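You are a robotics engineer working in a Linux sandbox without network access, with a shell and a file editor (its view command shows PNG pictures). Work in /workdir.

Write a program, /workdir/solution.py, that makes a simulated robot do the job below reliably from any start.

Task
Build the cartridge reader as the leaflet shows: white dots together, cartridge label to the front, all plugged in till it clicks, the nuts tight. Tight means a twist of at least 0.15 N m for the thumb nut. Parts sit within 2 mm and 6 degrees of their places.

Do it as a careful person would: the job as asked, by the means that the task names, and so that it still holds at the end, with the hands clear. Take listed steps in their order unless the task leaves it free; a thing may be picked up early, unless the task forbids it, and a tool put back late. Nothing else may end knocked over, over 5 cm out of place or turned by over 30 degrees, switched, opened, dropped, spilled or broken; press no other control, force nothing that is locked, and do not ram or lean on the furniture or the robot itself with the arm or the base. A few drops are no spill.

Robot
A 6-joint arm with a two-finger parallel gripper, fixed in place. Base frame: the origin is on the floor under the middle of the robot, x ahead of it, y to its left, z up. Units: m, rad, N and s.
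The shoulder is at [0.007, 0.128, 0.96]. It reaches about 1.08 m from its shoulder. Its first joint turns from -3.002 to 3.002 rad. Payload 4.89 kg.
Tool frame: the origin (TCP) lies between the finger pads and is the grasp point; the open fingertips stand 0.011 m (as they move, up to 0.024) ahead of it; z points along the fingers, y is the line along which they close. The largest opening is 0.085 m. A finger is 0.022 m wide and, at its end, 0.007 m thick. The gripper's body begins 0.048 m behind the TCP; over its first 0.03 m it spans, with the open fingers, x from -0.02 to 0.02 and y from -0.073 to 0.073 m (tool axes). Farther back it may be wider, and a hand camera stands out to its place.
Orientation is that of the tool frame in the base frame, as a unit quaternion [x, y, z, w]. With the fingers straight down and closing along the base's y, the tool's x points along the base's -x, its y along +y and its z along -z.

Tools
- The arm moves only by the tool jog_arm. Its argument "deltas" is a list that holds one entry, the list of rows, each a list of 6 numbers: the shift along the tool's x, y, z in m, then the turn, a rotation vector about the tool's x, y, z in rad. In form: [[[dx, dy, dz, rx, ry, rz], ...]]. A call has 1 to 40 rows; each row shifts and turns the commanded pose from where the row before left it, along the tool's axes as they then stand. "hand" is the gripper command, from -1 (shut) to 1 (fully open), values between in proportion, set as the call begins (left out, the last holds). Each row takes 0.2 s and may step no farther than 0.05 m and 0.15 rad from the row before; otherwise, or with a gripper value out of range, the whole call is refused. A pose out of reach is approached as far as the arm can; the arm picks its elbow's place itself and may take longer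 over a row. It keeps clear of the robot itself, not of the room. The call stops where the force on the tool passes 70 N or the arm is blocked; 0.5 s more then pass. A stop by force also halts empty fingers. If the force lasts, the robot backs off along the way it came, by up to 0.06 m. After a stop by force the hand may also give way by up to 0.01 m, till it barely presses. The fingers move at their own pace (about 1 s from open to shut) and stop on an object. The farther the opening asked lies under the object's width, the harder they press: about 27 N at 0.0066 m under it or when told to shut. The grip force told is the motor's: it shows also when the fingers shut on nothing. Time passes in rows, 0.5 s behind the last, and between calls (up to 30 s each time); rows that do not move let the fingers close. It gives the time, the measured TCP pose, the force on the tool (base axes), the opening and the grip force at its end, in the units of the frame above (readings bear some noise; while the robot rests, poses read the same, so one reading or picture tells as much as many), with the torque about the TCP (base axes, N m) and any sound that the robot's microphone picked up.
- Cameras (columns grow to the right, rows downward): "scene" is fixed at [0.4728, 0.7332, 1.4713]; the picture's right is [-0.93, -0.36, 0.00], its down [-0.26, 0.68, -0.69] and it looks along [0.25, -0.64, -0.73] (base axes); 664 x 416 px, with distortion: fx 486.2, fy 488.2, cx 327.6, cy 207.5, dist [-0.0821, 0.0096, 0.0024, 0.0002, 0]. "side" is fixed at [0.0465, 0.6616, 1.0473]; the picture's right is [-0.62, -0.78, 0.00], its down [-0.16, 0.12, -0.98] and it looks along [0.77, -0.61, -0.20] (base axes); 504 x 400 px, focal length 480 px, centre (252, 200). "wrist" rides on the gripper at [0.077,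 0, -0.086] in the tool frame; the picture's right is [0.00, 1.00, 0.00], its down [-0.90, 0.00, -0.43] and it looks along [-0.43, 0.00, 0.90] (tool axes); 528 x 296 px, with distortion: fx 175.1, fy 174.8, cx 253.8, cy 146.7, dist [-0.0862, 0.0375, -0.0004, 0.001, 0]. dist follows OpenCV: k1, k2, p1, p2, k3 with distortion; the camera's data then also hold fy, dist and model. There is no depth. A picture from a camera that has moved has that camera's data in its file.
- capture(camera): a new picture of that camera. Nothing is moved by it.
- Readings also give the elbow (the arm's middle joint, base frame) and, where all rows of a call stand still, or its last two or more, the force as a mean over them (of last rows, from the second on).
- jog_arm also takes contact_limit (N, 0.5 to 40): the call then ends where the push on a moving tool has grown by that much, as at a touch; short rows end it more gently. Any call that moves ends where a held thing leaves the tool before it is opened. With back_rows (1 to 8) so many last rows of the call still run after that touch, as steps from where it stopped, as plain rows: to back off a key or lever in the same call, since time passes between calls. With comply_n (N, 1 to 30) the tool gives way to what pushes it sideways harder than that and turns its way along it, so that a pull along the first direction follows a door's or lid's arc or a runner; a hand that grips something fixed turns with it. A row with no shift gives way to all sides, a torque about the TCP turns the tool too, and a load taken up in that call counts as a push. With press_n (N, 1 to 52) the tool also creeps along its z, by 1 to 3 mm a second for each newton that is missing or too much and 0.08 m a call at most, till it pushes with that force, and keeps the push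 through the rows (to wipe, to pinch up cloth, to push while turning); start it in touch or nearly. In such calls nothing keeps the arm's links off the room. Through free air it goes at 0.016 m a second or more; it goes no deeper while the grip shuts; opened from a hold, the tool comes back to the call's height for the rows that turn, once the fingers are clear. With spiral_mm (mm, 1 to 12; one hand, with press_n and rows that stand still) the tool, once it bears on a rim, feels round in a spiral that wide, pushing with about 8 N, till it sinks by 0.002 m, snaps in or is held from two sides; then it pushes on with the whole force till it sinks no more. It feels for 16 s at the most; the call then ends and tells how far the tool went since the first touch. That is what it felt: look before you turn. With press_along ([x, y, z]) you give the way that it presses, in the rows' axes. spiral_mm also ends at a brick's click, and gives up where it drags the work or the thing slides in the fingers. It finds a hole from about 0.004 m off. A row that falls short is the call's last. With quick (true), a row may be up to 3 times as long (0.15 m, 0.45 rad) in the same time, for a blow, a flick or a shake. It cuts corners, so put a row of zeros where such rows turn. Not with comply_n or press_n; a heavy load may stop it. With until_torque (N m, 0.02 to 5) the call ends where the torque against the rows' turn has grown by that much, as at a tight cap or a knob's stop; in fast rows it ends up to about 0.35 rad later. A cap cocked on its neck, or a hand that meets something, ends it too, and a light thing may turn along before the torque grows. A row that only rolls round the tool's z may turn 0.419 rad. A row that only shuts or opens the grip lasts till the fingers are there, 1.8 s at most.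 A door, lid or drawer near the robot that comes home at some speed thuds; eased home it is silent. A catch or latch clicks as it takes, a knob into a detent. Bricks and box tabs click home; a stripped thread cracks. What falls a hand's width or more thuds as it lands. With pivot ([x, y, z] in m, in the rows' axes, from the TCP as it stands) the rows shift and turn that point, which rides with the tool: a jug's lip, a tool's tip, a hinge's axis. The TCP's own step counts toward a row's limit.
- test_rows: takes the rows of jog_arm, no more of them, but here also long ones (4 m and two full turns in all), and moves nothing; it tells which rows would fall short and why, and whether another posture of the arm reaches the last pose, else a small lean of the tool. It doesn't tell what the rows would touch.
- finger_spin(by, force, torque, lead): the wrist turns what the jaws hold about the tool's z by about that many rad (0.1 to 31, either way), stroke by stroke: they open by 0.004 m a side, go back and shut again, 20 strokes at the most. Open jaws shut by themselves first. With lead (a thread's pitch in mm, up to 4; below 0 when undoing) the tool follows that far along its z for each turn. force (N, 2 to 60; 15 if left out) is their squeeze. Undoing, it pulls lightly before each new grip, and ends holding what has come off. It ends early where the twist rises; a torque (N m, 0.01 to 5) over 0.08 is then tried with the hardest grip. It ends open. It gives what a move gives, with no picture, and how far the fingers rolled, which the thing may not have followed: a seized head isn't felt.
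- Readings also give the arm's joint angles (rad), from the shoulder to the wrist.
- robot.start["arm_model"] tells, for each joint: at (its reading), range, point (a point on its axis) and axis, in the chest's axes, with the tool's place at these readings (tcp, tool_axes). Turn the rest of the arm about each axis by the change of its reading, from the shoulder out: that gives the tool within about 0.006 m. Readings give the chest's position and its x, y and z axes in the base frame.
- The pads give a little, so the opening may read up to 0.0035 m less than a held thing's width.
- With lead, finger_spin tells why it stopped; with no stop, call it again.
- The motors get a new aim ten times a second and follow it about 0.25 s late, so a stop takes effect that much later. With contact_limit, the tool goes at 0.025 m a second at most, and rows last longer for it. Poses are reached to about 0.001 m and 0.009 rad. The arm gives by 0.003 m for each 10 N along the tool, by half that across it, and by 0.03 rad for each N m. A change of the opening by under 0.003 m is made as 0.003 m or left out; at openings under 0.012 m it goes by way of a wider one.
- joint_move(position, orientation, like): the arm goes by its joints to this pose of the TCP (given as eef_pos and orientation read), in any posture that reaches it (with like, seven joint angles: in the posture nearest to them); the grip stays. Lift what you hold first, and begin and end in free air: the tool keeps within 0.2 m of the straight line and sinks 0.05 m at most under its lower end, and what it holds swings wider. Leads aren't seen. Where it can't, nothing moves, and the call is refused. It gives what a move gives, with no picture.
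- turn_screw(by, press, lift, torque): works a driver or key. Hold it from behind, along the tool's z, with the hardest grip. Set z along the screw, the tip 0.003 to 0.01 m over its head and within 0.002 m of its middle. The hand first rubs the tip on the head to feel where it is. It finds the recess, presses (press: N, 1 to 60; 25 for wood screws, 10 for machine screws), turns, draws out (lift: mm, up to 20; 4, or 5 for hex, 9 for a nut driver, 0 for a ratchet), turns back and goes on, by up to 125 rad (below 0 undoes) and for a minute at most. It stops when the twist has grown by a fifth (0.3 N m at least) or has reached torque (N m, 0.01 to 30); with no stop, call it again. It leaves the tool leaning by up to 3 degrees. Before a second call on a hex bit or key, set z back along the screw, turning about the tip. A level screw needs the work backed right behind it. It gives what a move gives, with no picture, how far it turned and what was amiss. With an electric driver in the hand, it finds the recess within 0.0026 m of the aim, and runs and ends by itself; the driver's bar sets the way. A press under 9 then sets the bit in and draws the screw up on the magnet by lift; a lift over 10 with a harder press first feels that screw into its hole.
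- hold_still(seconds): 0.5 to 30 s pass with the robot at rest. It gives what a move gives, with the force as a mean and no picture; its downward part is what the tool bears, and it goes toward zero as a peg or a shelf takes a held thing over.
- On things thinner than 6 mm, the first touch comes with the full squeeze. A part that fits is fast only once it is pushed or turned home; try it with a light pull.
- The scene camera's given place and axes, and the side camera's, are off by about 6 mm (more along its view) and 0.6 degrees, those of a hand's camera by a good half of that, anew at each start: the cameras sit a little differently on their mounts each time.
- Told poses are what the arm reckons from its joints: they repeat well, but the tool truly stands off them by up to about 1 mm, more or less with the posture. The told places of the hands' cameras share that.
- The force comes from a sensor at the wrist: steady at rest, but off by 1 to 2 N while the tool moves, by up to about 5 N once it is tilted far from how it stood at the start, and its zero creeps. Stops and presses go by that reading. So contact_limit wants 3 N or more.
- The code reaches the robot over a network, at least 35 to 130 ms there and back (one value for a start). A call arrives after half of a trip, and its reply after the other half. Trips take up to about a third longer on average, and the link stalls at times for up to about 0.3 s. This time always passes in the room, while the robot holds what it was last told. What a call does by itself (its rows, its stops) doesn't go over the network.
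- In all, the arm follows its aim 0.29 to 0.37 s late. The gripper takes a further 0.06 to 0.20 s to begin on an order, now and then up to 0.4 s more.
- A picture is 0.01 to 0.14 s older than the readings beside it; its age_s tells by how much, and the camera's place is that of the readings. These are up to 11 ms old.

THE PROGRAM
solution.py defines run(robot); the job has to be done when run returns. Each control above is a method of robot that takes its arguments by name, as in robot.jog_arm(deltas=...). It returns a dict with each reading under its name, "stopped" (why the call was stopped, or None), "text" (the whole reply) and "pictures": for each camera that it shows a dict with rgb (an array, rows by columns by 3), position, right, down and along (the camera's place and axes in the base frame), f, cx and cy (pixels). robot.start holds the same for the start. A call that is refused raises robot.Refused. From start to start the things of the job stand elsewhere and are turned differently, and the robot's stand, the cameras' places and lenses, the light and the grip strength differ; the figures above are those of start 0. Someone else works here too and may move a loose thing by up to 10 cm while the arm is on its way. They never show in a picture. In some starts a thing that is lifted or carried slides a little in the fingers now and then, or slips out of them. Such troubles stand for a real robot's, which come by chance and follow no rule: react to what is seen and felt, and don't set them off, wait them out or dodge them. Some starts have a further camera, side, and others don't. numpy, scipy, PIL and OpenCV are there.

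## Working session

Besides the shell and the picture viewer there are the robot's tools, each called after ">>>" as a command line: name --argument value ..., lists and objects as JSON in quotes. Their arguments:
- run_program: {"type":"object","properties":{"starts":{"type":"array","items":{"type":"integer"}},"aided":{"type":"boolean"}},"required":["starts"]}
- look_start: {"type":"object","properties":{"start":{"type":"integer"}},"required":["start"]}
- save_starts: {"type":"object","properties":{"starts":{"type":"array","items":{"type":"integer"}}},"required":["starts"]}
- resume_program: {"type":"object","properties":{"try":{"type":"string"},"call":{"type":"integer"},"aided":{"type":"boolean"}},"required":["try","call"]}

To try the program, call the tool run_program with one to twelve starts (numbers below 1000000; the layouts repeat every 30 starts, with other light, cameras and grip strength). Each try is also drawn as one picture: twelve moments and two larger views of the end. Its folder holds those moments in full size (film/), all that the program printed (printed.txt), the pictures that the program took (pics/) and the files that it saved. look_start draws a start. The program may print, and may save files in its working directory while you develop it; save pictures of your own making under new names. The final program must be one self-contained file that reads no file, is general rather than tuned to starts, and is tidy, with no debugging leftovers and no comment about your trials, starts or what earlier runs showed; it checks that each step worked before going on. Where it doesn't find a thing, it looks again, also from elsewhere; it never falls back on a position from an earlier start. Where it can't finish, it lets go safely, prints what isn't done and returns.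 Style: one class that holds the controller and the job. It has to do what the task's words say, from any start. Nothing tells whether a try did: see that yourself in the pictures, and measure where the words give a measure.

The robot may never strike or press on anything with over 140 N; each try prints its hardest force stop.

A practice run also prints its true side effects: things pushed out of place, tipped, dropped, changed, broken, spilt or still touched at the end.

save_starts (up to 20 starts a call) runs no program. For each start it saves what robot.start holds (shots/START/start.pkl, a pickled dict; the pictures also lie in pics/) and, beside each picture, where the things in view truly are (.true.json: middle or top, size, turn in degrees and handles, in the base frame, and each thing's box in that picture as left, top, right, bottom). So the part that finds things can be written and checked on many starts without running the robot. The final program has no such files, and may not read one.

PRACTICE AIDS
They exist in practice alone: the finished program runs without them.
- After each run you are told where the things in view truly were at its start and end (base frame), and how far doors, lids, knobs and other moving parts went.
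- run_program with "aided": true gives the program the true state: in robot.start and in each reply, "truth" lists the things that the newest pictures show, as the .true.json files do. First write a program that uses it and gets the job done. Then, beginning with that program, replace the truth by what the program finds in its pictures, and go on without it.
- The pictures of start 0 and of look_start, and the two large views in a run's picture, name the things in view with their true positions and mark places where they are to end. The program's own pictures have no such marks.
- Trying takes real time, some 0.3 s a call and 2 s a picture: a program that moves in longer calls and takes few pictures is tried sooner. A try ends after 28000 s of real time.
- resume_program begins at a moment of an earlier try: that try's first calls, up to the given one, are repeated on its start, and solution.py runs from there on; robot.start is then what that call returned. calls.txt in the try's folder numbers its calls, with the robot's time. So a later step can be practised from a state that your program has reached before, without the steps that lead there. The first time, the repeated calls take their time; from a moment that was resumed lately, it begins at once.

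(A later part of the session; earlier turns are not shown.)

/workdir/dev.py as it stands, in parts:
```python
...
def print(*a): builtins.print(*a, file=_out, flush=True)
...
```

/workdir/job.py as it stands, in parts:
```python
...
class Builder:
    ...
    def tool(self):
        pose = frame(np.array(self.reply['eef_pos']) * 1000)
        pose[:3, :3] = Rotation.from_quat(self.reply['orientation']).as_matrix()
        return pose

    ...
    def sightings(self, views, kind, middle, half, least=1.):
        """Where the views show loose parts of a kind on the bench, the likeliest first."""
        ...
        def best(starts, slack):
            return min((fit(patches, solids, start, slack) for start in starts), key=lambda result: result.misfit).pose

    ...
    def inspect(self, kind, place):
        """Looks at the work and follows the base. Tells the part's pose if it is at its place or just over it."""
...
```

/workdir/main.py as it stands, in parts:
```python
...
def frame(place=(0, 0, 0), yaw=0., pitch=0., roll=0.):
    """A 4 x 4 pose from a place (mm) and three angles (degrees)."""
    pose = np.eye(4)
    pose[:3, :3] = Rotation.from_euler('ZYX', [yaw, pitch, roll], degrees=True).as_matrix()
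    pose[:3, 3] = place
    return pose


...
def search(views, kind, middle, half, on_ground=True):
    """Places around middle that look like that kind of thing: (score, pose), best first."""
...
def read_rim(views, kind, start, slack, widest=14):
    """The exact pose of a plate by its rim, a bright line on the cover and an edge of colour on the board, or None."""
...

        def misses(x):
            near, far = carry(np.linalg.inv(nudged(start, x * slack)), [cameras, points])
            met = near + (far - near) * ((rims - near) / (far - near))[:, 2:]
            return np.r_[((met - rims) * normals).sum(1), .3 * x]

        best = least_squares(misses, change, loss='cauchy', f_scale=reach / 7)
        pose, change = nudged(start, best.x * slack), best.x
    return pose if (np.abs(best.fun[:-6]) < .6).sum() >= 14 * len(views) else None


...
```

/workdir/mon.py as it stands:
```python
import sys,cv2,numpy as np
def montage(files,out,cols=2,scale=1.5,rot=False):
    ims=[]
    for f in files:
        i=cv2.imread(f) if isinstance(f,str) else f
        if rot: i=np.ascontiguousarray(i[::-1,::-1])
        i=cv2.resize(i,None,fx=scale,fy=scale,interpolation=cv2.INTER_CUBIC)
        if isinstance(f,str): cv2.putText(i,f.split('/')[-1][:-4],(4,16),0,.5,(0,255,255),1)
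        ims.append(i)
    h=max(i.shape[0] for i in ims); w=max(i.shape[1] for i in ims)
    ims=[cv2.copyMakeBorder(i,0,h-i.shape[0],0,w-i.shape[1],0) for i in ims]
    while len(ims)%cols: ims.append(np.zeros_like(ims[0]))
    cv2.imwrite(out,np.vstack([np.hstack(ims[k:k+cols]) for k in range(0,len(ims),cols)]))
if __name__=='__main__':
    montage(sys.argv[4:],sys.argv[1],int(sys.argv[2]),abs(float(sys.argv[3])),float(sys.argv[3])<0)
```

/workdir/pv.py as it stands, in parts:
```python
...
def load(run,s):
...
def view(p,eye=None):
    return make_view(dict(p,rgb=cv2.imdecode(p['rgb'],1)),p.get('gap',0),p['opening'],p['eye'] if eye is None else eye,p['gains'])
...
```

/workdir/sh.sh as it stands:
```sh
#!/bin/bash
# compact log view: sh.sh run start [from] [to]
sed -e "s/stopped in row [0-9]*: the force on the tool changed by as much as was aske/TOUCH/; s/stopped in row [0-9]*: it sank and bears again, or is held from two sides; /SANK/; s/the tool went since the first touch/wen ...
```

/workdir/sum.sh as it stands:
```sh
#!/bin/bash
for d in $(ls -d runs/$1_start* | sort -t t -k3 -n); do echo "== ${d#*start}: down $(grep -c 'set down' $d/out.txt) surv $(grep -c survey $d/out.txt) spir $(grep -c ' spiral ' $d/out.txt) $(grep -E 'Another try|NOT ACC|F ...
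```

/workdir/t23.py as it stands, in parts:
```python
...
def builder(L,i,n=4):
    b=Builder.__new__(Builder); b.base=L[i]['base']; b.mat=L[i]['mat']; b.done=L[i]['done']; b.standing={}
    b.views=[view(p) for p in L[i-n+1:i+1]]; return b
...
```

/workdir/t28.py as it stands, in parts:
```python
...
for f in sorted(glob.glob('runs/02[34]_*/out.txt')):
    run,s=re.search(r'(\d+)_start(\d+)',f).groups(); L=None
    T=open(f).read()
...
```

```bash
cd /workdir; ./sum.sh 028; for s in 25 18; do echo "--- $s"; ./sh.sh 028 $s | sed -n '/step 5/,$p' | head -50; done
```

```text
== 2: down 3 surv 1 spir 2 FINISHED|
== 14: down 2 surv 1 spir 1 FINISHED|
== 17: down 2 surv 1 spir 2 nut: it slipped out of the fingers.|NA inf|FINISHED|
== 18: down 1 surv 4 spir 0 board: it slipped out of the fingers.|NA inf|Not finished: the board wasn't found.|
== 19: down 8 surv 2 spir 0 spacer: the grip missed it.|NA inf|nut: the fingers met something.|NA inf|nut: the fingers met something.|NA inf|FINISHED|
== 21: down 2 surv 1 spir 0 FINISHED|
== 22: down 1 surv 1 spir 0 chip: the grip missed it.|NA inf|FINISHED|
== 24: down 2 surv 2 spir 2 FINISHED|
== 25: down 3 surv 4 spir 1 controller: it wouldn't go into its place.|NA inf|Not finished: the controller wasn't found.|
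== 27: down 2 surv 4 spir 0 cover: it wouldn't go into its place.|NA 16.8|cover: the grip missed it.|NA 17.3|cover: the grip missed it.|NA 17.4|cover: the grip missed it.|NA 17.2|cover: the fingers met something.|NA inf|Not finished: the cover wasn't found.|
== 28: down 1 surv 2 spir 4 spacer: the grip missed it.|NA inf|FINISHED|
== 29: down 1 surv 2 spir 0 spacer: the grip missed it.|NA inf|FINISHED|
--- 25
== step 5 after call 187 time 258 cpu 14
267 p68 found board [720.3 262.2 770.4] yaw -126.3 tilt 0.2 | err [ 0.3 0.2 -0.6] yaw -0 true tilt 0
276 p68 gripped board [720.3 262.2 770.4] yaw -126.3 tilt 0.2 | err [ 0.3 0.2 -0.6] yaw -0 true tilt 0 True 15.8 [ 0. 0. 0. -0. 0. -0.]
286 p69 slide board [-0.1 -0.6 0.2 0. -0.4 -0.3]
 288 #207 {lim: 4} [676.4 36.9 829.4] [-0.2, 0.6, 0.1] [0.0, -0.07, 0.04] w15.8 ['TOUCH']
288 p69 touch board 37.6
 291 #208 {P: 8} [676.5 36.9 829.3] [-1.5, 0.5, 6.8] [0.13, -0.09, -0.01] w15.8 []
291 p69 plain board [ -1. -0.2 -37.5 0.3 0. -0.4]
 297 #209 {P: 8, sp: 3} [675.7 35.8 792.9] [-0.1, 0.1, 1.1] [-0.07, -0.02, 0.0] w15.8 ['went: [-0.001, -0.0013, -0.0364]', 'SANK']
297 p69 spiral board [ 0.1 0.4 -1.1 -1. -1.1 -0.1]
310 p73 track base [-0.14 0.03 0.11] 0.4
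310 p73 track base board [0.03 0.16 0.03] 0.3
310 p73 sits board [635.6 36.4 783.3] yaw 0.1 tilt 0.1 | err [ 0.6 0.4 -0.7] yaw 0 true tilt 0 [-0. -0. 0.3 -0. ]
310 p73 done board [635.7 36.4 783. ] yaw 0.1 tilt 0.0 | err [ 0.7 0.4 -1. ] yaw 0 true tilt 0
== step 6 after call 222 time 310 cpu 15
318 p77 found chip [585.4 164.1 747.8] yaw 0.8 tilt 0.0 | err [ 0.4 0.1 -0.2] yaw -0 true tilt 0
327 p77 gripped chip [585.4 164.1 747.8] yaw 0.8 tilt 0.0 | err [ 0.4 0.1 -0.2] yaw -0 true tilt 0 True 15.8 [0. 0. 0. 0. 0. 0.]
327 p78 first chip [-0.1 0.5]
332 p79 slide chip [-0.1 0.6 0. 0. -0. 0. ]
 334 #242 {lim: 4} [643.5 78.5 795.2] [-0.1, 0.2, 1.0] [-0.02, 0.02, 0.01] w15.8 ['TOUCH']
334 p79 touch chip [-0.2 0.1 -1.9 -0. 0. -0.3]
 337 #243 {P: 13} [643.9 78.4 794.7] [-3.0, 0.2, 12.7] [0.03, 0.1, -0.03] w15.8 []
337 p79 pressed chip [-0.1 -0.3 -1.4 0. -0.2 -0.2]
 339 #244 {P: 24} [643.7 78.2 793.6] [-5.6, 0.3, 24.6] [0.03, 0.23, -0.01] w15.8 ['heard: snap']
353 p83 track base board [ 0.45 -0.14 -0.06] 0.2
353 p83 sits chip [644. 78.5 770.1] yaw 0.1 tilt 0.0 | err [-0. 0.5 0.1] yaw 0 true tilt 0 [-0.1 0.2 0.6 0. ]
353 p83 done chip [644.1 78.3 769.5] yaw 0.1 tilt 0.0 | err [ 0.1 0.3 -0.5] yaw 0 true tilt 0
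== step 7 after call 258 time 353 cpu 17
361 p87 found chip [530.4 44.9 747.8] yaw 93.6 tilt 0.0 | err [ 0.4 -0.1 -0.2] yaw -0 true tilt 0
371 p87 gripped chip [530.4 44.9 747.8] yaw 93.6 tilt 0.0 | err [ 0.4 -0.1 -0.2] yaw -0 true tilt 0 True 15.8 [ 0. 0. -1. 0. -0. 180.]
371 p88 first chip [0. 0.3]
 378 #276 {lim: 4} [537.1 137.1 773.9] [0.7, 0.2, 0.3] [-0.03, 0.08, 0.02] w15.8 ['TOUCH']
378 p88 set down chip [538.1 137.1 747.5] yaw 93.6 tilt 0.0 | err [ 8.1 92.1 -0.5] yaw -0 true tilt 0
394 p92 found chip [537.7 137. 747.7] yaw 93.8 tilt 0.0 | err [-0.3 0. -0.3] yaw -0 true tilt 0
405 p92 gripped chip [537.7 137. 747.7] yaw 93.8 tilt 0.0 | err [-0.3 0. -0.3] yaw -0 true tilt 0 True 15.8 [ 0. 0. 0. 0. 0. 180.]
405 p93 first chip [ 0.1 -0.1]
412 p94 slide chip [ 0.1 -0.1 -0. -0. 0. -0. ]
 415 #301 {lim: 4} [608. 77.9 795.1] [0.3, 0.2, 1.2] [-0.02, 0.05, 0.02] w15.8 ['TOUCH']
415 p94 touch chip [ 0.1 -0.1 -1.7 -0.1 0.2 -0.3]
 417 #302 {P: 13} [608. 77.8 794.7] [-2.7, 0.2, 12.7] [0.0, 0.12, -0.03] w15.8 []
417 p94 pressed chip [-0. -0.1 -1.3 -0.2 0.2 -0.1]
 419 #303 {P: 24} [607.9 77.5 793.7] [-5.7, 0.5, 22.9] [-0.01, 0.13, -0.01] w15.8 ['heard: snap']
434 p98 track base board [ 0.12 -0.41 -0.1 ] 0.1
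434 p98 sits chip [608.2 78.2 769.7] yaw -0.0 tilt 0.0 | err [ 0.2 0.2 -0.3] yaw -0 true tilt 0 [-0.1 0.3 0.3 -0. ]
434 p98 done chip [608.3 77.9 769.5] yaw -0.0 tilt 0.0 | err [ 0.3 -0.1 -0.5] yaw -0 true tilt 0
== step 8 after call 317 time 434 cpu 18
442 p102 found display [494.4 327.7 749.3] yaw -165.9 tilt 0.0 | err [ 0.4 -0.3 -0.7] yaw 0 true tilt 0
456 p102 gripped display [494.4 327.7 749.3] yaw -165.9 tilt 0.0 | err [ 0.4 -0.3 -0.7] yaw 0 true tilt 0 True 26.6 [ 0. 0. 0. 0. 0. 180.]
456 p103 first display [-0.1 -0.6]
465 p104 slide display [ 0. -0.3 0. 0. -0. -0. ]
--- 18
== step 5 after call 189 time 264 cpu 14
274 p68 found board [876. 327. 768.4] yaw -98.2 tilt 7.5 | err [-0. -1. -0.6] yaw -0 true tilt 7
285 p68 gripped board [876. 327. 768.4] yaw -98.2 tilt 7.5 | err [-0. -1. -0.6] yaw -0 true tilt 7 True 16.9 [ 0. 0. 0. 0. -0. -0.]
 290 #205 {} [784.4 35.5 852.6] [0.2, 1.3, 0.2] [-0.18, 0.04, -0.01] w0.0 ['stopped in row 7: the held thing left the tool; the commanded pose is ']
Another try at the board: it slipped out of the fingers.
305 p72 track base [ 0.11 -0.09 -0.14] 0.4
 NOT ACCEPTED inf [(array([ 31., 116., 54.]), 179.0, 37)]
312 p77 survey
330 p83 survey
345 p89 survey
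Not finished: the board wasn't found.
```

```bash
cd /workdir && ./sh.sh 028 27 | sed -n '/step 10/,$p' | head -60
```

```text
== step 10 after call 405 time 560 cpu 21
569 p122 found cover [ 700.2 -179. 761.2] yaw 0.1 tilt 0.2 | err [0.2 0. 0.2] yaw 0 true tilt 0
580 p122 gripped cover [ 700.2 -179. 761.2] yaw 0.1 tilt 0.2 | err [0.2 0. 0.2] yaw 0 true tilt 0 True 18.9 [ 0. 0. -0. 0. -0. 180.]
587 p123 slide cover [-0.4 -0. -0.5 0.3 -0. 0.3]
 590 #425 {lim: 4} [676. 36.3 830. ] [0.2, -0.2, 0.8] [0.0, -0.01, -0.01] w19.1 ['TOUCH']
590 p123 touch cover 15.1
 593 #426 {P: 8} [676.3 36.2 829.8] [-1.1, -0.3, 5.7] [0.08, 0.14, 0.01] w19.1 []
593 p123 plain cover [ -0. -0.2 -14.9 0.4 0.2 -0.2]
 594 #427 {lim: 4} [676.3 36.2 829.7] [-0.8, -1.0, 1.4] [0.14, -0.13, 0.0] w19.1 ['TOUCH']
594 p123 touch cover 14.8
 596 #428 {P: 11} [676.8 36.1 829.4] [-3.2, -0.9, 12.3] [0.28, 0.2, 0.02] w19.1 []
596 p123 plain cover [ -0.1 0.4 -14.5 0.1 0.2 -0.1]
 597 #429 {lim: 4} [677. 35.9 828.2] [0.1, -0.6, 1.3] [0.02, -0.04, -0.02] w19.1 ['TOUCH']
597 p123 touch cover 13.3
 600 #430 {P: 14} [677.4 35.8 827.9] [-2.3, -0.5, 14.7] [0.21, 0.29, 0.0] w19.1 []
600 p123 plain cover [ -0.3 0.5 -13. 0.4 0.1 0. ]
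 601 #431 {lim: 4} [677.5 35.8 827.9] [0.2, -0.1, 2.1] [-0.08, -0.01, -0.02] w19.1 ['TOUCH']
601 p123 touch cover 13.0
 603 #432 {P: 17} [678.1 35.5 827.7] [-1.3, 0.3, 15.5] [0.1, 0.35, 0.01] w19.1 []
603 p123 plain cover [ -0.2 0.5 -12.8 0.4 0.4 -0.1]
Another try at the cover: it wouldn't go into its place.
617 p127 track base cover [ -3.59 -13.43 -1.02] 15.5
617 p127 sits cover [632.5 23.5 797.6] yaw -1.0 tilt 1.2 | err [ -0.5 -43.5 0.6] yaw 0 true tilt 1 [-0. 0.4 15.5 0. ]
 NOT ACCEPTED 16.8 [(array([-0., 44., 53.]), -91.0, 1)]
627 p127 gripped cover [632.5 23.5 797.6] yaw -1.0 tilt 1.2 | err [ -0.5 -43.5 0.6] yaw 0 true tilt 1 True 0.0 [ 0. 0. -0. 0. 0. 180.]
Another try at the cover: the grip missed it.
638 p131 track base cover [-0.16 -2.06 -0.01] 15.7
638 p131 sits cover [632.3 21.6 797.8] yaw -1.0 tilt 1.3 | err [ -0.7 -45.4 0.8] yaw 0 true tilt 1 [ 0. 0.5 15.7 -0. ]
 NOT ACCEPTED 17.3 [(array([-0., 46., 53.]), -91.0, 1)]
649 p131 gripped cover [632.3 21.6 797.8] yaw -1.0 tilt 1.3 | err [ -0.7 -45.4 0.8] yaw 0 true tilt 1 False 0.0 [ 4. 0. 0. 0. 0. 180.]
Another try at the cover: the grip missed it.
661 p135 track base cover [ 0.25 -13.71 0.13] 16.1
661 p135 sits cover [632.2 7.8 798.1] yaw -0.8 tilt 1.2 | err [ -0.8 -59.2 1.1] yaw 0 true tilt 1 [-0. 0.4 16.1 0. ]
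 NOT ACCEPTED 17.4 [(array([-0., 60., 53.]), -91.0, 1)]
671 p135 gripped cover [632.2 7.8 798.1] yaw -0.8 tilt 1.2 | err [ -0.8 -59.2 1.1] yaw 0 true tilt 1 True 0.0 [ -0. -0. 0. 0. 0. 180.]
Another try at the cover: the grip missed it.
684 p139 track base cover [-0.21 -1.51 -0.1 ] 15.9
684 p139 sits cover [632.1 6.3 798. ] yaw -0.9 tilt 1.2 | err [ -0.9 -60.7 1. ] yaw 0 true tilt 1 [-0. 0.4 15.9 0. ]
 NOT ACCEPTED 17.2 [(array([-0., 62., 53.]), -91.0, 1)]
Another try at the cover: the fingers met something.
 NOT ACCEPTED inf [(array([-0., 62., 53.]), -91.0, 1)]
708 p148 survey
726 p154 survey
741 p160 survey
Not finished: the cover wasn't found.
```

```bash
cd /workdir && ./sh.sh 028 25 | sed -n '/step 8/,$p' | head -70; ./sh.sh 028 27 | sed -n '/step 5/,/step 10/p' | grep -vE "^ +[0-9]+ #.*TOUCH" | cut -c1-170
```

```text
== step 8 after call 317 time 434 cpu 18
442 p102 found display [494.4 327.7 749.3] yaw -165.9 tilt 0.0 | err [ 0.4 -0.3 -0.7] yaw 0 true tilt 0
456 p102 gripped display [494.4 327.7 749.3] yaw -165.9 tilt 0.0 | err [ 0.4 -0.3 -0.7] yaw 0 true tilt 0 True 26.6 [ 0. 0. 0. 0. 0. 180.]
456 p103 first display [-0.1 -0.6]
465 p104 slide display [ 0. -0.3 0. 0. -0. -0. ]
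 468 #337 {lim: 4} [606. 25.9 803.1] [0.1, 0.2, 0.2] [0.0, 0.04, 0.01] w26.6 ['TOUCH']
468 p104 touch display [ 0.5 -0.2 -7.4 0.2 -0.1 0. ]
 470 #338 {P: 13} [605.9 26. 798.8] [-2.5, 0.5, 12.6] [0.03, 0.15, 0.03] w26.6 []
470 p104 pressed display [ 0.6 -0.3 -3.1 0.2 -0.1 0. ]
 472 #339 {P: 26} [606.1 25.9 795.4] [-6.9, 1.3, 26.7] [0.03, 0.26, 0.05] w26.6 ['heard: snap']
487 p108 track base board [0.15 0.09 0.05] 0.3
487 p108 sits display [606.4 26. 773.5] yaw 0.0 tilt 0.0 | err [ 0.4 -0. -0.5] yaw 0 true tilt 0 [-0. 0. 0.6 -0. ]
487 p108 done display [606.4 26. 773. ] yaw 0.0 tilt 0.0 | err [ 0.4 -0. -1. ] yaw 0 true tilt 0
== step 9 after call 353 time 487 cpu 20
496 p112 found controller [574.6 254.8 750. ] yaw -133.7 tilt 0.0 | err [ 0.6 -0.2 -1. ] yaw 0 true tilt 0
505 p112 gripped controller [574.6 254.8 750. ] yaw -133.7 tilt 0.0 | err [ 0.6 -0.2 -1. ] yaw 0 true tilt 0 True 18.4 [-0. 0. 0. 0. 0. -0.]
505 p113 first controller [-0. 1.]
513 p114 slide controller [-0.1 0.9 0. -0. -0. 0. ]
 516 #373 {lim: 4} [644. 25.4 802.6] [-0.3, -0.1, 0.0] [0.02, -0.02, 0.01] w18.4 ['TOUCH']
516 p114 touch controller [ 0.2 0.4 -6.2 0.2 0.2 0.1]
 518 #374 {P: 13} [644.1 25.4 800.4] [-2.7, 0.9, 12.1] [-0.11, 0.16, 0.0] w18.4 []
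518 p114 pressed controller [ 0.2 0.3 -4. 0.2 0.4 0.1]
 520 #375 {P: 26} [644. 26.4 796.5] [-6.3, 0.8, 25.0] [0.02, 0.19, 0.04] w18.4 []
 523 #376 {P: 32} [644. 26.3 796.1] [-6.7, 4.0, 30.7] [-0.06, 0.15, 0.06] w18.4 []
 525 #377 {P: 36} [644.2 26.3 796. ] [-8.8, 1.8, 37.5] [0.05, 0.28, 0.11] w18.4 []
 536 #383 {lim: 4} [574.9 255.2 776.9] [0.0, -0.2, -1.1] [0.04, 0.01, 0.03] w18.4 ['TOUCH']
536 p114 set down controller [574.8 254.6 749.9] yaw -133.7 tilt 0.0 | err [-69.2 229.6 -41.1] yaw -134 true tilt 0
Another try at the controller: it wouldn't go into its place.
 NOT ACCEPTED inf [(array([-61., 219., 13.]), 136.0, 5)]
560 p123 survey
577 p129 survey
602 p139 survey
Not finished: the controller wasn't found.
== step 5 after call 175 time 241 cpu 13
250 p63 found board [715.9 233.3 770.5] yaw -111.0 tilt 0.0 | err [-0.1 0.3 -0.5] yaw 0 true tilt 0
261 p63 gripped board [715.9 233.3 770.5] yaw -111.0 tilt 0.0 | err [-0.1 0.3 -0.5] yaw 0 true tilt 0 True 16.0 [ 0. 0. -0. -0. -0. -0.]
270 p64 slide board [-0.4 0.3 -0.4 -0.2 -0.1 0.2]
273 p64 touch board 25.3
 275 #196 {P: 8} [675.2 36.4 803.4] [0.1, -0.5, 0.3] [-0.07, -0.05, 0.05] w16.0 []
275 p64 plain board [ -0.8 0.5 -11.6 0.1 -0. -0. ]
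277 p64 touch board 0.4
290 p68 track base [-0.3 0.12 -0.09] 0.3
290 p68 track base board [-0.39 0.12 0.01] -0.1
290 p68 sits board [634.5 36.4 783.3] yaw 0.1 tilt 0.0 | err [ 0.5 -0.6 -0.7] yaw 0 true tilt 0 [-0. 0. -0.1 0. ]
290 p68 done board [634.6 36.4 783.4] yaw 0.1 tilt 0.0 | err [ 0.6 -0.6 -0.6] yaw 0 true tilt 0
== step 6 after call 210 time 290 cpu 15
299 p72 found chip [586.9 155.2 747.9] yaw 72.9 tilt 0.0 | err [-0.1 0.2 -0.1] yaw -0 true tilt 0
312 p72 gripped chip [586.9 155.2 747.9] yaw 72.9 tilt 0.0 | err [-0.1 0.2 -0.1] yaw -0 true tilt 0 False 16.0 [-10. 0. 1. 22. -0. 179.]
312 p73 first chip [-0. -0.7]
318 p73 set down chip [577.4 198.2 747.9] yaw 72.9 tilt 0.0 | err [-9.6 43.2 -0.1] yaw -0 true tilt 0
333 p77 found chip [577.1 198.2 748. ] yaw 72.6 tilt 0.0 | err [ 0.1 0.2 -0. ] yaw -0 true tilt 0
344 p77 gripped chip [577.1 198.2 748. ] yaw 72.6 tilt 0.0 | err [ 0.1 0.2 -0. ] yaw -0 true tilt 0 True 16.0 [ -0. -0. 0. 0. 0. 180.]
344 p78 first chip [ 0. -0.5]
351 p79 slide chip [-0. -0.5 0. 0. 0. 0. ]
354 p79 touch chip [ 0.4 0.2 -1.4 0.1 -0.1 -0.2]
 356 #254 {P: 13} [643.2 79. 795.3] [-1.9, 0.1, 12.4] [-0.01, 0.06, -0.02] w16.0 []
356 p79 pressed chip [ 0.3 0.7 -0.8 0. -0.2 -0.1]
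 358 #255 {P: 24} [643.5 79.1 794.1] [-2.8, 1.9, 24.0] [-0.05, 0.15, -0.03] w16.0 ['heard: snap']
373 p83 track base board [ 0.48 0.43 -0.04] -0.0
373 p83 sits chip [643.1 79. 770. ] yaw 0.1 tilt 0.0 | err [ 0.1 -0. -0. ] yaw 0 true tilt 0 [0.1 0.2 0.1 0. ]
373 p83 done chip [643. 78.8 769.9] yaw 0.1 tilt 0.0 | err [-0. -0.2 -0.1] yaw 0 true tilt 0
== step 7 after call 269 time 373 cpu 16
381 p87 found chip [472.2 183.2 747.5] yaw -47.9 tilt 10.6 | err [ 0.2 0.2 -0.5] yaw 0 true tilt 12
394 p87 gripped chip [472.2 183.2 747.5] yaw -47.9 tilt 10.6 | err [ 0.2 0.2 -0.5] yaw 0 true tilt 12 True 16.0 [ 0. 0. 0. -0. 0. -0.]
394 p88 first chip [-0.3 1. ]
401 p88 set down chip [509.7 163. 747.9] yaw -47.9 tilt 0.0 | err [ 37.7 -20. -0.1] yaw -1 true tilt 12
415 p92 found chip [510.1 163.1 748.1] yaw -47.4 tilt 0.0 | err [0.1 0.1 0.1] yaw 1 true tilt 0
427 p92 gripped chip [510.1 163.1 748.1] yaw -47.4 tilt 0.0 | err [0.1 0.1 0.1] yaw 1 true tilt 0 True 16.0 [-0. 0. 0. 0. 0. -0.]
427 p93 first chip [0.1 1.1]
433 p94 slide chip [-0. -0. 0. 0. 0. 0.]
436 p94 touch chip [ 0.5 0.4 -1.6 0.2 0.1 0.1]
 438 #313 {P: 13} [607.4 78.2 796.6] [-2.3, 0.5, 12.4] [-0.03, 0.05, 0.0] w16.0 []
438 p94 pressed chip [ 0.3 -0.4 -1.4 0.2 0.1 0.1]
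 441 #314 {P: 24} [607.5 78.3 795.5] [-2.0, 0.1, 24.3] [0.03, 0.17, 0.0] w16.0 ['heard: snap']
456 p98 track base board [-0.5 -0.76 -0.03] 0.1
456 p98 sits chip [606.6 78.1 770.4] yaw 0.0 tilt 0.0 | err [0.6 0.1 0.4] yaw 0 true tilt 0 [ 0.1 0.1 0.5 -0. ]
456 p98 done chip [606.5 78. 769.9] yaw 0.0 tilt 0.0 | err [ 0.5 0. -0.1] yaw 0 true tilt 0
== step 8 after call 328 time 456 cpu 18
464 p102 found display [494.1 301.8 749.8] yaw 172.1 tilt 0.0 | err [ 0.1 -0.2 -0.2] yaw 0 true tilt 0
474 p102 gripped display [494.1 301.8 749.8] yaw 172.1 tilt 0.0 | err [ 0.1 -0.2 -0.2] yaw 0 true tilt 0 True 26.9 [ -0. -0. 0. 0. 0. 180.]
474 p103 first display [-0. -0.5]
483 p104 slide display [-0.1 -0.4 0. -0. -0. 0. ]
485 p104 touch display [-0.2 0.1 -6.1 -0.1 -0.1 -0.1]
 488 #349 {P: 13} [605. 25.7 801.1] [-2.8, 0.2, 13.4] [0.05, 0.07, -0.01] w26.9 []
488 p104 pressed display [-0.1 0.4 -4.8 0. -0.3 -0.1]
492 p104 touch display [ 0.5 1. -5.9 -0.1 -0.1 -0.1]
 494 #354 {P: 13} [605.6 26.3 799.6] [-2.5, 0.6, 11.5] [0.02, 0.11, -0.01] w26.9 []
494 p104 pressed display [ 0.5 1. -3.3 -0.1 -0.1 -0.1]
 496 #355 {P: 26} [605.8 26.2 795.5] [-6.6, 1.6, 25.0] [-0.04, 0.19, -0.03] w26.9 ['heard: snap']
512 p108 track base board [1.54 0.08 0.04] -0.1
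512 p108 sits display [606.1 26.2 773.4] yaw 0.1 tilt 0.0 | err [ 0.1 0.2 -0.6] yaw 0 true tilt 0 [-0. 0.1 -0. -0. ]
512 p108 done display [606.1 26.1 773.4] yaw 0.1 tilt 0.0 | err [ 0.1 0.1 -0.6] yaw 0 true tilt 0
== step 9 after call 369 time 512 cpu 20
520 p112 found controller [585.1 261.3 749.9] yaw 0.1 tilt 0.0 | err [ 0.1 0.3 -1.1] yaw 0 true tilt 0
533 p112 gripped controller [585.1 261.3 749.9] yaw 0.1 tilt 0.0 | err [ 0.1 0.3 -1.1] yaw 0 true tilt 0 True 18.5 [ 0. 0. 0. -0. 0. 0.]
533 p113 first controller [-0. 0.1]
539 p114 slide controller [-0. 0.1 0. -0. 0. 0. ]
542 p114 touch controller [ 0. 0.4 -6.3 -0.1 -0.1 0.2]
 544 #390 {P: 13} [644.1 25.8 799.7] [-2.7, -0.1, 12.4] [0.08, 0.13, 0.01] w18.5 []
544 p114 pressed controller [ 0.2 0. -3.2 -0.1 -0.1 0.2]
 546 #391 {P: 26} [644. 25.7 796.2] [-6.6, 0.7, 26.7] [0.07, 0.12, 0.05] w18.5 ['heard: snap']
560 p118 track base board [-0.04 0.05 -0. ] 0.0
560 p118 sits controller [644.1 26.1 773.7] yaw 0.1 tilt 0.0 | err [ 0.1 0.1 -0.3] yaw 0 true tilt 0 [-0. -0.1 0. 0. ]
560 p118 done controller [644.1 26.2 773.7] yaw 0.1 tilt 0.0 | err [ 0.1 0.2 -0.3] yaw 0 true tilt 0
== step 10 after call 405 time 560 cpu 21
```

```bash
cd /workdir && export OPENBLAS_NUM_THREADS=1 && python - <<'E'
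from pv import *
L=load('028',18)
for i in range(68,82): print(i,L[i]['tool'][:3,3].round(),[(t['centre'],t['yaw'],t['tilt']) for t in L[i]['truth'] if 'board' in t['name']])
E
python pv.py 028 18 0 68 69 70 71 72 73 74 76 77
```

```text
68 [876. 323. 825.] [([0.876, 0.328, 0.769], 172.0, 7)]
69 [784.  35. 855.] [([0.816, 0.151, 0.797], 179.0, 37)]
70 [784.  35. 855.] [([0.816, 0.151, 0.797], 179.0, 37)]
71 [785.  35. 855.] [([0.816, 0.151, 0.797], 179.0, 37)]
72 [785.  35. 856.] [([0.816, 0.151, 0.797], 179.0, 37)]
73 [793.  70. 828.] [([0.816, 0.151, 0.797], 179.0, 37)]
74 [791.  70. 826.] [([0.817, 0.168, 0.806], 179.0, 54)]
75 [792.  70. 825.] [([0.819, 0.166, 0.805], 179.0, 52)]
76 [792.  70. 825.] [([0.819, 0.169, 0.806], 179.0, 55)]
77 [715. 348. 898.] [([0.823, 0.251, 0.75], 173.0, 165)]
78 [715.  67. 899.] [([0.823, 0.251, 0.75], 173.0, 165)]
79 [ 715. -213.  899.] [([0.823, 0.251, 0.75], 173.0, 165)]
80 [ 864. -212.  898.] [([0.823, 0.251, 0.75], 173.0, 165)]
81 [864.  68. 899.] [([0.823, 0.251, 0.75], 173.0, 165)]
```

View /workdir/v/a.png

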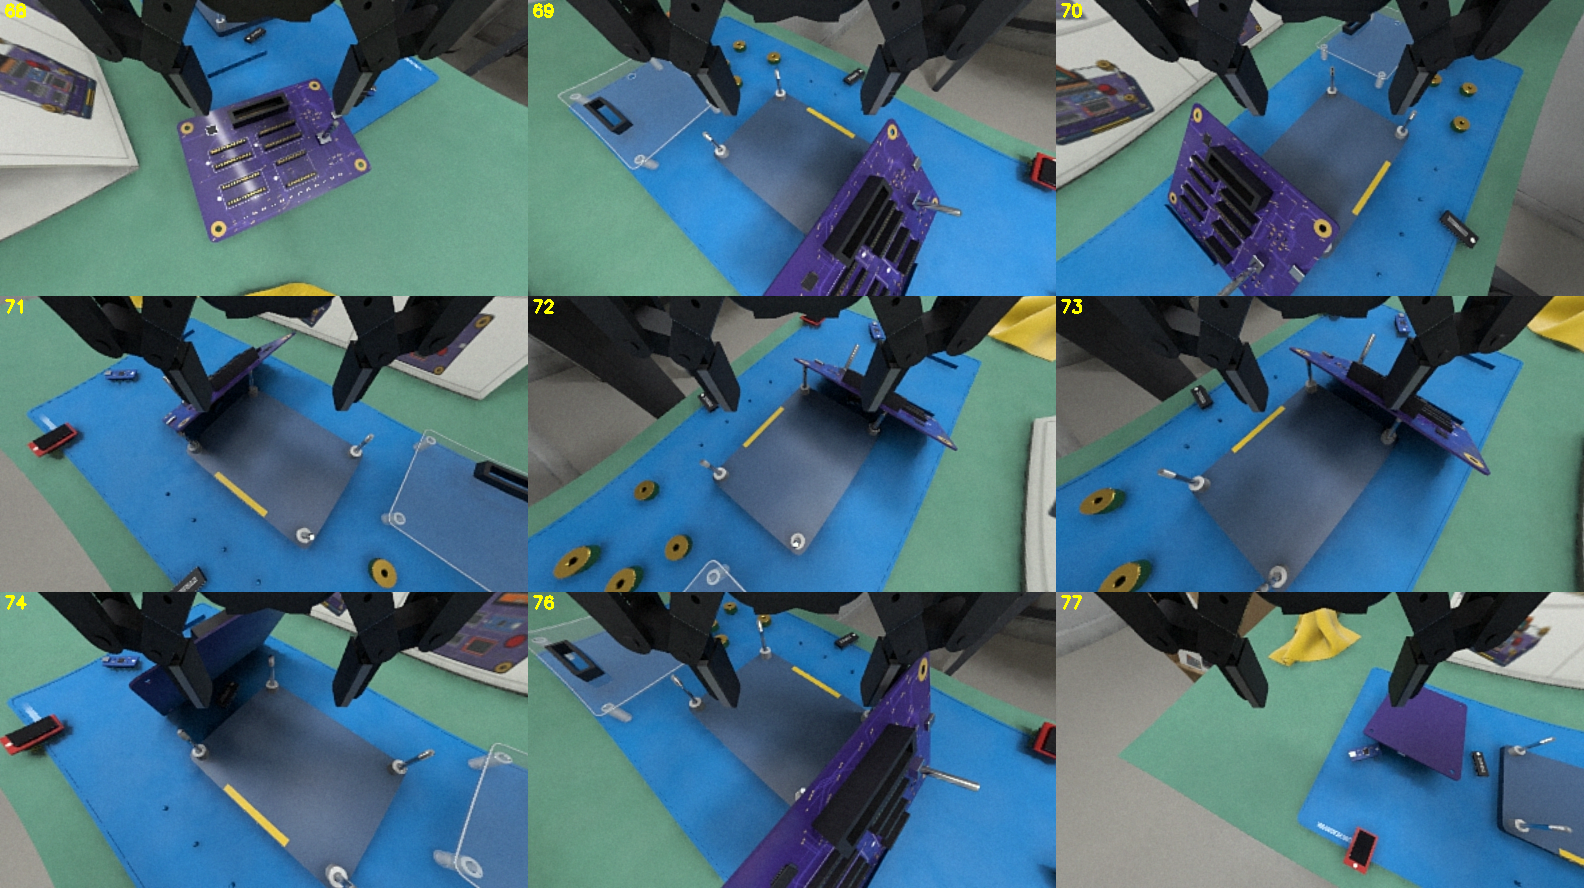

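```bash
cd /workdir; cat > solution.py <<'E'
def run(robot):
    def show(t, r, look=False):
        print(t, r['eef_pos'], r['ft_force'], r['wrist_torque'], r['width'], [l for l in r['text'].split('\n') if 'heard' in l or 'left' in l or 'stop' in l])
        if look:
            print([x for x in robot.capture(camera='wrist')['truth'] if 'board' in x['name'] or 'controller' in x['name'] or 'display' in x['name']])
    def up(d, look=False, **k): show('up %g' % d, robot.jog_arm(deltas=[[[0, 0, -d / 1000, 0, 0, 0]] + [[0] * 6] * 3], **k), look)
    def press(f, **k): show('press %g' % f, robot.jog_arm(deltas=[[[0] * 6] * 8], press_n=f, press_along=[0, 0, 1], **k))
    show('start', robot.start, True)
    up(17, True)
    show('open', robot.jog_arm(deltas=[[[0] * 6]], hand=25.5 / 42.5 - 1), True)
    up(1)
    show('shut', robot.jog_arm(deltas=[[[0] * 6]], hand=-1), True)
    press(26); up(12, True)
    up(4, True); up(4, True)
E
```

```text
(no output)
```

>>> resume_program --try "028_start25" --call 377 --aided true

```text
start 25: the program ran to its end; ended at 538 s after 15 calls; force stops 0; side effects: cr board is still touched; cr cpu is still touched; picture: runs/029_start25/film.png
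truly, at the start (base frame, m): spacer middle [0.487, 0.151, 0.749], turned 152.0 degrees; spacer middle [0.487, 0.055, 0.749], turned -78.0 degrees; spacer middle [0.535, -0.031, 0.749], turned 1.0 degrees; spacer middle [0.467, -0.122, 0.745], turned -9.0 degrees; reader board middle [0.72, 0.262, 0.771], turned 144.0 degrees; clear cover middle [0.7, -0.179, 0.761], turned -90.0 degrees; memory chip middle [0.585, 0.164, 0.748], turned -89.0 degrees; memory chip middle [0.53, 0.045, 0.748], turned 4.0 degrees; controller module middle [0.574, 0.255, 0.751], turned 136.0 degrees; display module middle [0.494, 0.328, 0.75], turned 104.0 degrees; thumb nut middle [0.595, -0.088, 0.75], turned 94.0 degrees; thumb nut middle [0.585, -0.159, 0.75], turned -90.0 degrees; thumb nut middle [0.518, -0.095, 0.75], turned 54.0 degrees; thumb nut middle [0.525, -0.159, 0.75], turned -90.0 degrees; menu knob middle [0.477, -0.34, 0.747], turned 96.0 degrees; game cartridge middle [0.585, -0.226, 0.773], turned -90.0 degrees
truly, at the end (base frame, m): spacer middle [0.584, 0.111, 0.759], turned 159.0 degrees; spacer middle [0.688, -0.039, 0.759], turned -76.0 degrees; spacer middle [0.688, 0.111, 0.759], turned 0.0 degrees; spacer middle [0.584, -0.039, 0.759], turned -45.0 degrees; reader board middle [0.636, 0.036, 0.792], turned -90.0 degrees; clear cover middle [0.7, -0.179, 0.761], turned -90.0 degrees; memory chip middle [0.644, 0.078, 0.778], turned -90.0 degrees; memory chip middle [0.608, 0.078, 0.779], turned -90.0 degrees; controller module middle [0.644, 0.026, 0.782], turned -90.0 degrees; display module middle [0.606, 0.026, 0.783], turned -90.0 degrees; thumb nut middle [0.595, -0.088, 0.75], turned 94.0 degrees; thumb nut middle [0.585, -0.159, 0.75], turned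 -90.0 degrees; thumb nut middle [0.518, -0.095, 0.75], turned 53.0 degrees; thumb nut middle [0.525, -0.159, 0.75], turned -90.0 degrees; menu knob middle [0.477, -0.34, 0.747], turned 96.0 degrees; game cartridge middle [0.585, -0.226, 0.773], turned -90.0 degrees
': [0.644, 0.026, 0.776], 'size': [0.046, 0.018, 0.013], 'yaw': -90.0, 'tilt': 5, 'foot_top_z': [0.768, 0.784]}, {'name': 'display module', 'centre': [0.606, 0.026, 0.774], 'size': [0.042, 0.027, 0.012], 'yaw': -90.0, 'tilt': 0, 'foot_top_z': [0.767, 0.78]}]
up 1 [0.6436, 0.0252, 0.798] [0.7, 0.2, -0.5] [-0.03, 0.1, 0.01] 0.0256 []
shut [0.6439, 0.0251, 0.7991] [0.6, -0.3, 0.3] [-0.02, 0.02, 0.03] 0.0184 []
[{'name': 'reader board', 'centre': [0.636, 0.036, 0.784], 'size': [0.17, 0.124, 0.04], 'yaw': -90.0, 'tilt': 0, 'foot_top_z': [0.764, 0.803]}, {'name': 'controller module', 'centre': [0.644, 0.026, 0.776], 'size': [0.046, 0.018, 0.013], 'yaw': -90.0, 'tilt': 3, 'foot_top_z': [0.768, 0.784]}, {'name': 'display module', 'centre': [0.606, 0.026, 0.774], 'size': [0.042, 0.027, 0.012], 'yaw': -90.0, 'tilt': 0, 'foot_top_z': [0.767, 0.78]}]
press 26 [0.6444, 0.0252, 0.7966] [-6.9, -1.7, 25.1] [0.09, 0.15, 0.02] 0.0184 ['heard: snap']
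up 12 [0.6441, 0.0251, 0.7974] [0.1, -0.5, 0.1] [0.11, -0.04, 0.01] 0.0184 []
[{'name': 'reader board', 'centre': [0.636, 0.036, 0.784], 'size': [0.17, 0.124, 0.04], 'yaw': -90.0, 'tilt': 1, 'foot_top_z': [0.764, 0.805]}, {'name': 'controller module', 'centre': [0.644, 0.026, 0.775], 'size': [0.046, 0.018, 0.013], 'yaw': -90.0, 'tilt': 1, 'foot_top_z': [0.768, 0.781]}, {'name': 'display module', 'centre': [0.606, 0.026, 0.775], 'size': [0.042, 0.027, 0.012], 'yaw': -90.0, 'tilt': 1, 'foot_top_z': [0.768, 0.781]}]
up 4 [0.6442, 0.0254, 0.801] [0.0, -0.4, -1.2] [0.05, -0.01, 0.0] 0.0184 []
[{'name': 'reader board', 'centre': [0.636, 0.036, 0.788], 'size': [0.17, 0.124, 0.04], 'yaw': -90.0, 'tilt': 2, 'foot_top_z': [0.766, 0.81]}, {'name': 'controller module', 'centre': [0.644, 0.026, 0.778], 'size': [0.046, 0.018, 0.013], 'yaw': -90.0, 'tilt': 1, 'foot_top_z': [0.771, 0.785]}, {'name': 'display module', 'centre': [0.606, 0.026, 0.779], 'size': [0.042, 0.027, 0.012], 'yaw': -90.0, 'tilt': 1, 'foot_top_z': [0.772, 0.786]}]
up 4 [0.6441, 0.0255, 0.8048] [0.0, -0.4, -1.8] [0.04, -0.02, -0.01] 0.0184 []
[{'name': 'reader board', 'centre': [0.636, 0.036, 0.792], 'size': [0.17, 0.124, 0.04], 'yaw': -90.0, 'tilt': 2, 'foot_top_z': [0.77, 0.814]}, {'name': 'controller module', 'centre': [0.644, 0.026, 0.782], 'size': [0.046, 0.018, 0.013], 'yaw': -90.0, 'tilt': 1, 'foot_top_z': [0.775, 0.789]}, {'name': 'display module', 'centre': [0.606, 0.026, 0.783], 'size': [0.042, 0.027, 0.012], 'yaw': -90.0, 'tilt': 1, 'foot_top_z': [0.776, 0.789]}]
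```

```bash
cd /workdir && export OPENBLAS_NUM_THREADS=1; cat > t30.py <<'E'
import re,glob,inspect,main
src=inspect.getsource(main.read_rim).replace("    return pose if (np","    globals()['SIDES']=[int(((np.abs(best.fun[:-6])<.6)&(normals@o>.5)).sum()) for o in outward[::12]]\n    return pose if (np")
exec(src,main.__dict__)
from t23 import *
for f in sorted(glob.glob('runs/02[48]_*/out.txt')):
    run,s=re.search(r'(\d+)_start(\d+)',f).groups(); L=load(run,s)
    T=open(f).read(); out=[]
    for m in re.finditer(r'p(\d+) (found cover|track base cover|slide cover|slide board)',T):
        i=int(m[1]); b=builder(L,i); main.SIDES=None
        if m[2][0]=='s':
            v=view(L[i]); r=read_rim([v],m[2][6:],v.tool@L[i]['held'][1],np.array([.5,3,3,3,2 if 'board' in m[2] else .5,.5]),8)
        elif m[2][0]=='f':
            r=read_rim(b.views,'cover',b.sightings(b.views,'cover',L[i]['tool'][:3,3],(120,120))[0],np.full(6,5))
        else:
            if sum(o[0]=='t' for o in out)>=1 and m.start()<T.rfind('track base cover')-12: continue
            r=read_rim(b.views,'cover',b.base@frame((40,0,21.2)),np.full(6,5))
        out.append(m[2][0]+m[2][-5]+str(main.SIDES).replace(', ',',')+'!'*(r is None))
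    print(run,s,*out)
E
python t30.py
```

```text
024 1 sb[5,8,0,12] fc[46,33,33,33] sc[5,8,0,12] tc[31,42,33,35] tc[20,41,29,31]
024 10 sb[5,9,12,0] fc[42,35,40,32] sc[5,9,0,12] tc[35,43,33,40] tc[20,39,27,32]
024 11 sb[5,8,0,12] fc[47,23,36,37] sc[5,9,0,11] tc[24,43,35,36] tc[20,41,28,30]
024 12 sb[6,9,2,12] sb[5,9,0,11] fc[46,19,24,25] sc[5,9,12,0] tc[37,30,25,37] tc[7,31,21,24]
024 13 sb[5,9,3,12] fc[38,34,32,35] sc[5,9,12,3] tc[42,40,38,38] tc[26,41,31,32]
024 15 sb[5,9,3,12] fc[46,33,35,37] sc[5,9,11,3] tc[30,43,36,37] tc[16,40,30,30]
024 16 sb[5,9,3,12] fc[41,26,27,32] sc[5,9,11,0] tc[31,39,24,37] tc[12,36,19,27]
024 17 sb[6,9,3,12]
024 18 sb[6,9,3,12] sb[6,9,2,12] sb[5,9,1,12] fc[48,35,40,39] sc[5,9,12,0] tc[41,42,37,38] tc[29,41,31,31]
024 19 sb[6,9,12,0]
024 20 sb[6,9,1,12] fc[44,33,36,35] sc[5,9,12,0] tc[39,43,35,38] tc[27,38,28,31]
024 4 sb[5,9,0,12] fc[46,26,40,30] sc[5,9,0,12] tc[40,43,38,39] tc[25,40,30,33]
028 14 sb[5,9,12,0] fc[47,34,34,35] sc[5,9,11,0] tc[37,41,31,37] tc[26,39,29,33]
028 17 sb[5,9,3,12] fc[42,34,39,40] sc[5,9,12,0] tc[33,42,36,38] tc[14,40,31,30]
028 18
028 19 sb[5,9,12,0] fc[45,25,28,27] sc[5,9,11,0] tc[24,37,25,34] tc[14,31,20,29]
028 2 sb[5,9,2,12] fc[45,31,28,24] sc[5,9,3,12] tc[44,42,32,37] tc[31,41,29,31]
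028 21 sb[6,9,3,12] fc[47,25,31,34] sc[5,9,3,11] tc[46,43,37,38] tc[31,41,31,32]
028 22 sb[5,9,12,0] fc[46,24,37,29] sc[5,9,11,0] tc[45,43,32,36] tc[31,40,29,33]
028 24 sb[5,9,3,12] fc[41,21,30,21] sc[5,9,0,12] tc[37,41,14,37] tc[9,40,21,28]
028 25 sb[5,8,0,12]
028 27 sb[5,9,3,12] fc[47,34,38,35] sc[5,9,0,0] tc[28,30,5,0] tc[29,25,3,0]
028 28 sb[6,9,3,12] fc[41,38,28,34] sc[5,9,11,3] tc[36,42,37,39] tc[23,41,31,31]
028 29 sb[5,9,0,12] fc[42,23,27,31] sc[5,9,11,0] tc[26,24,26,36] tc[19,35,20,29]
```

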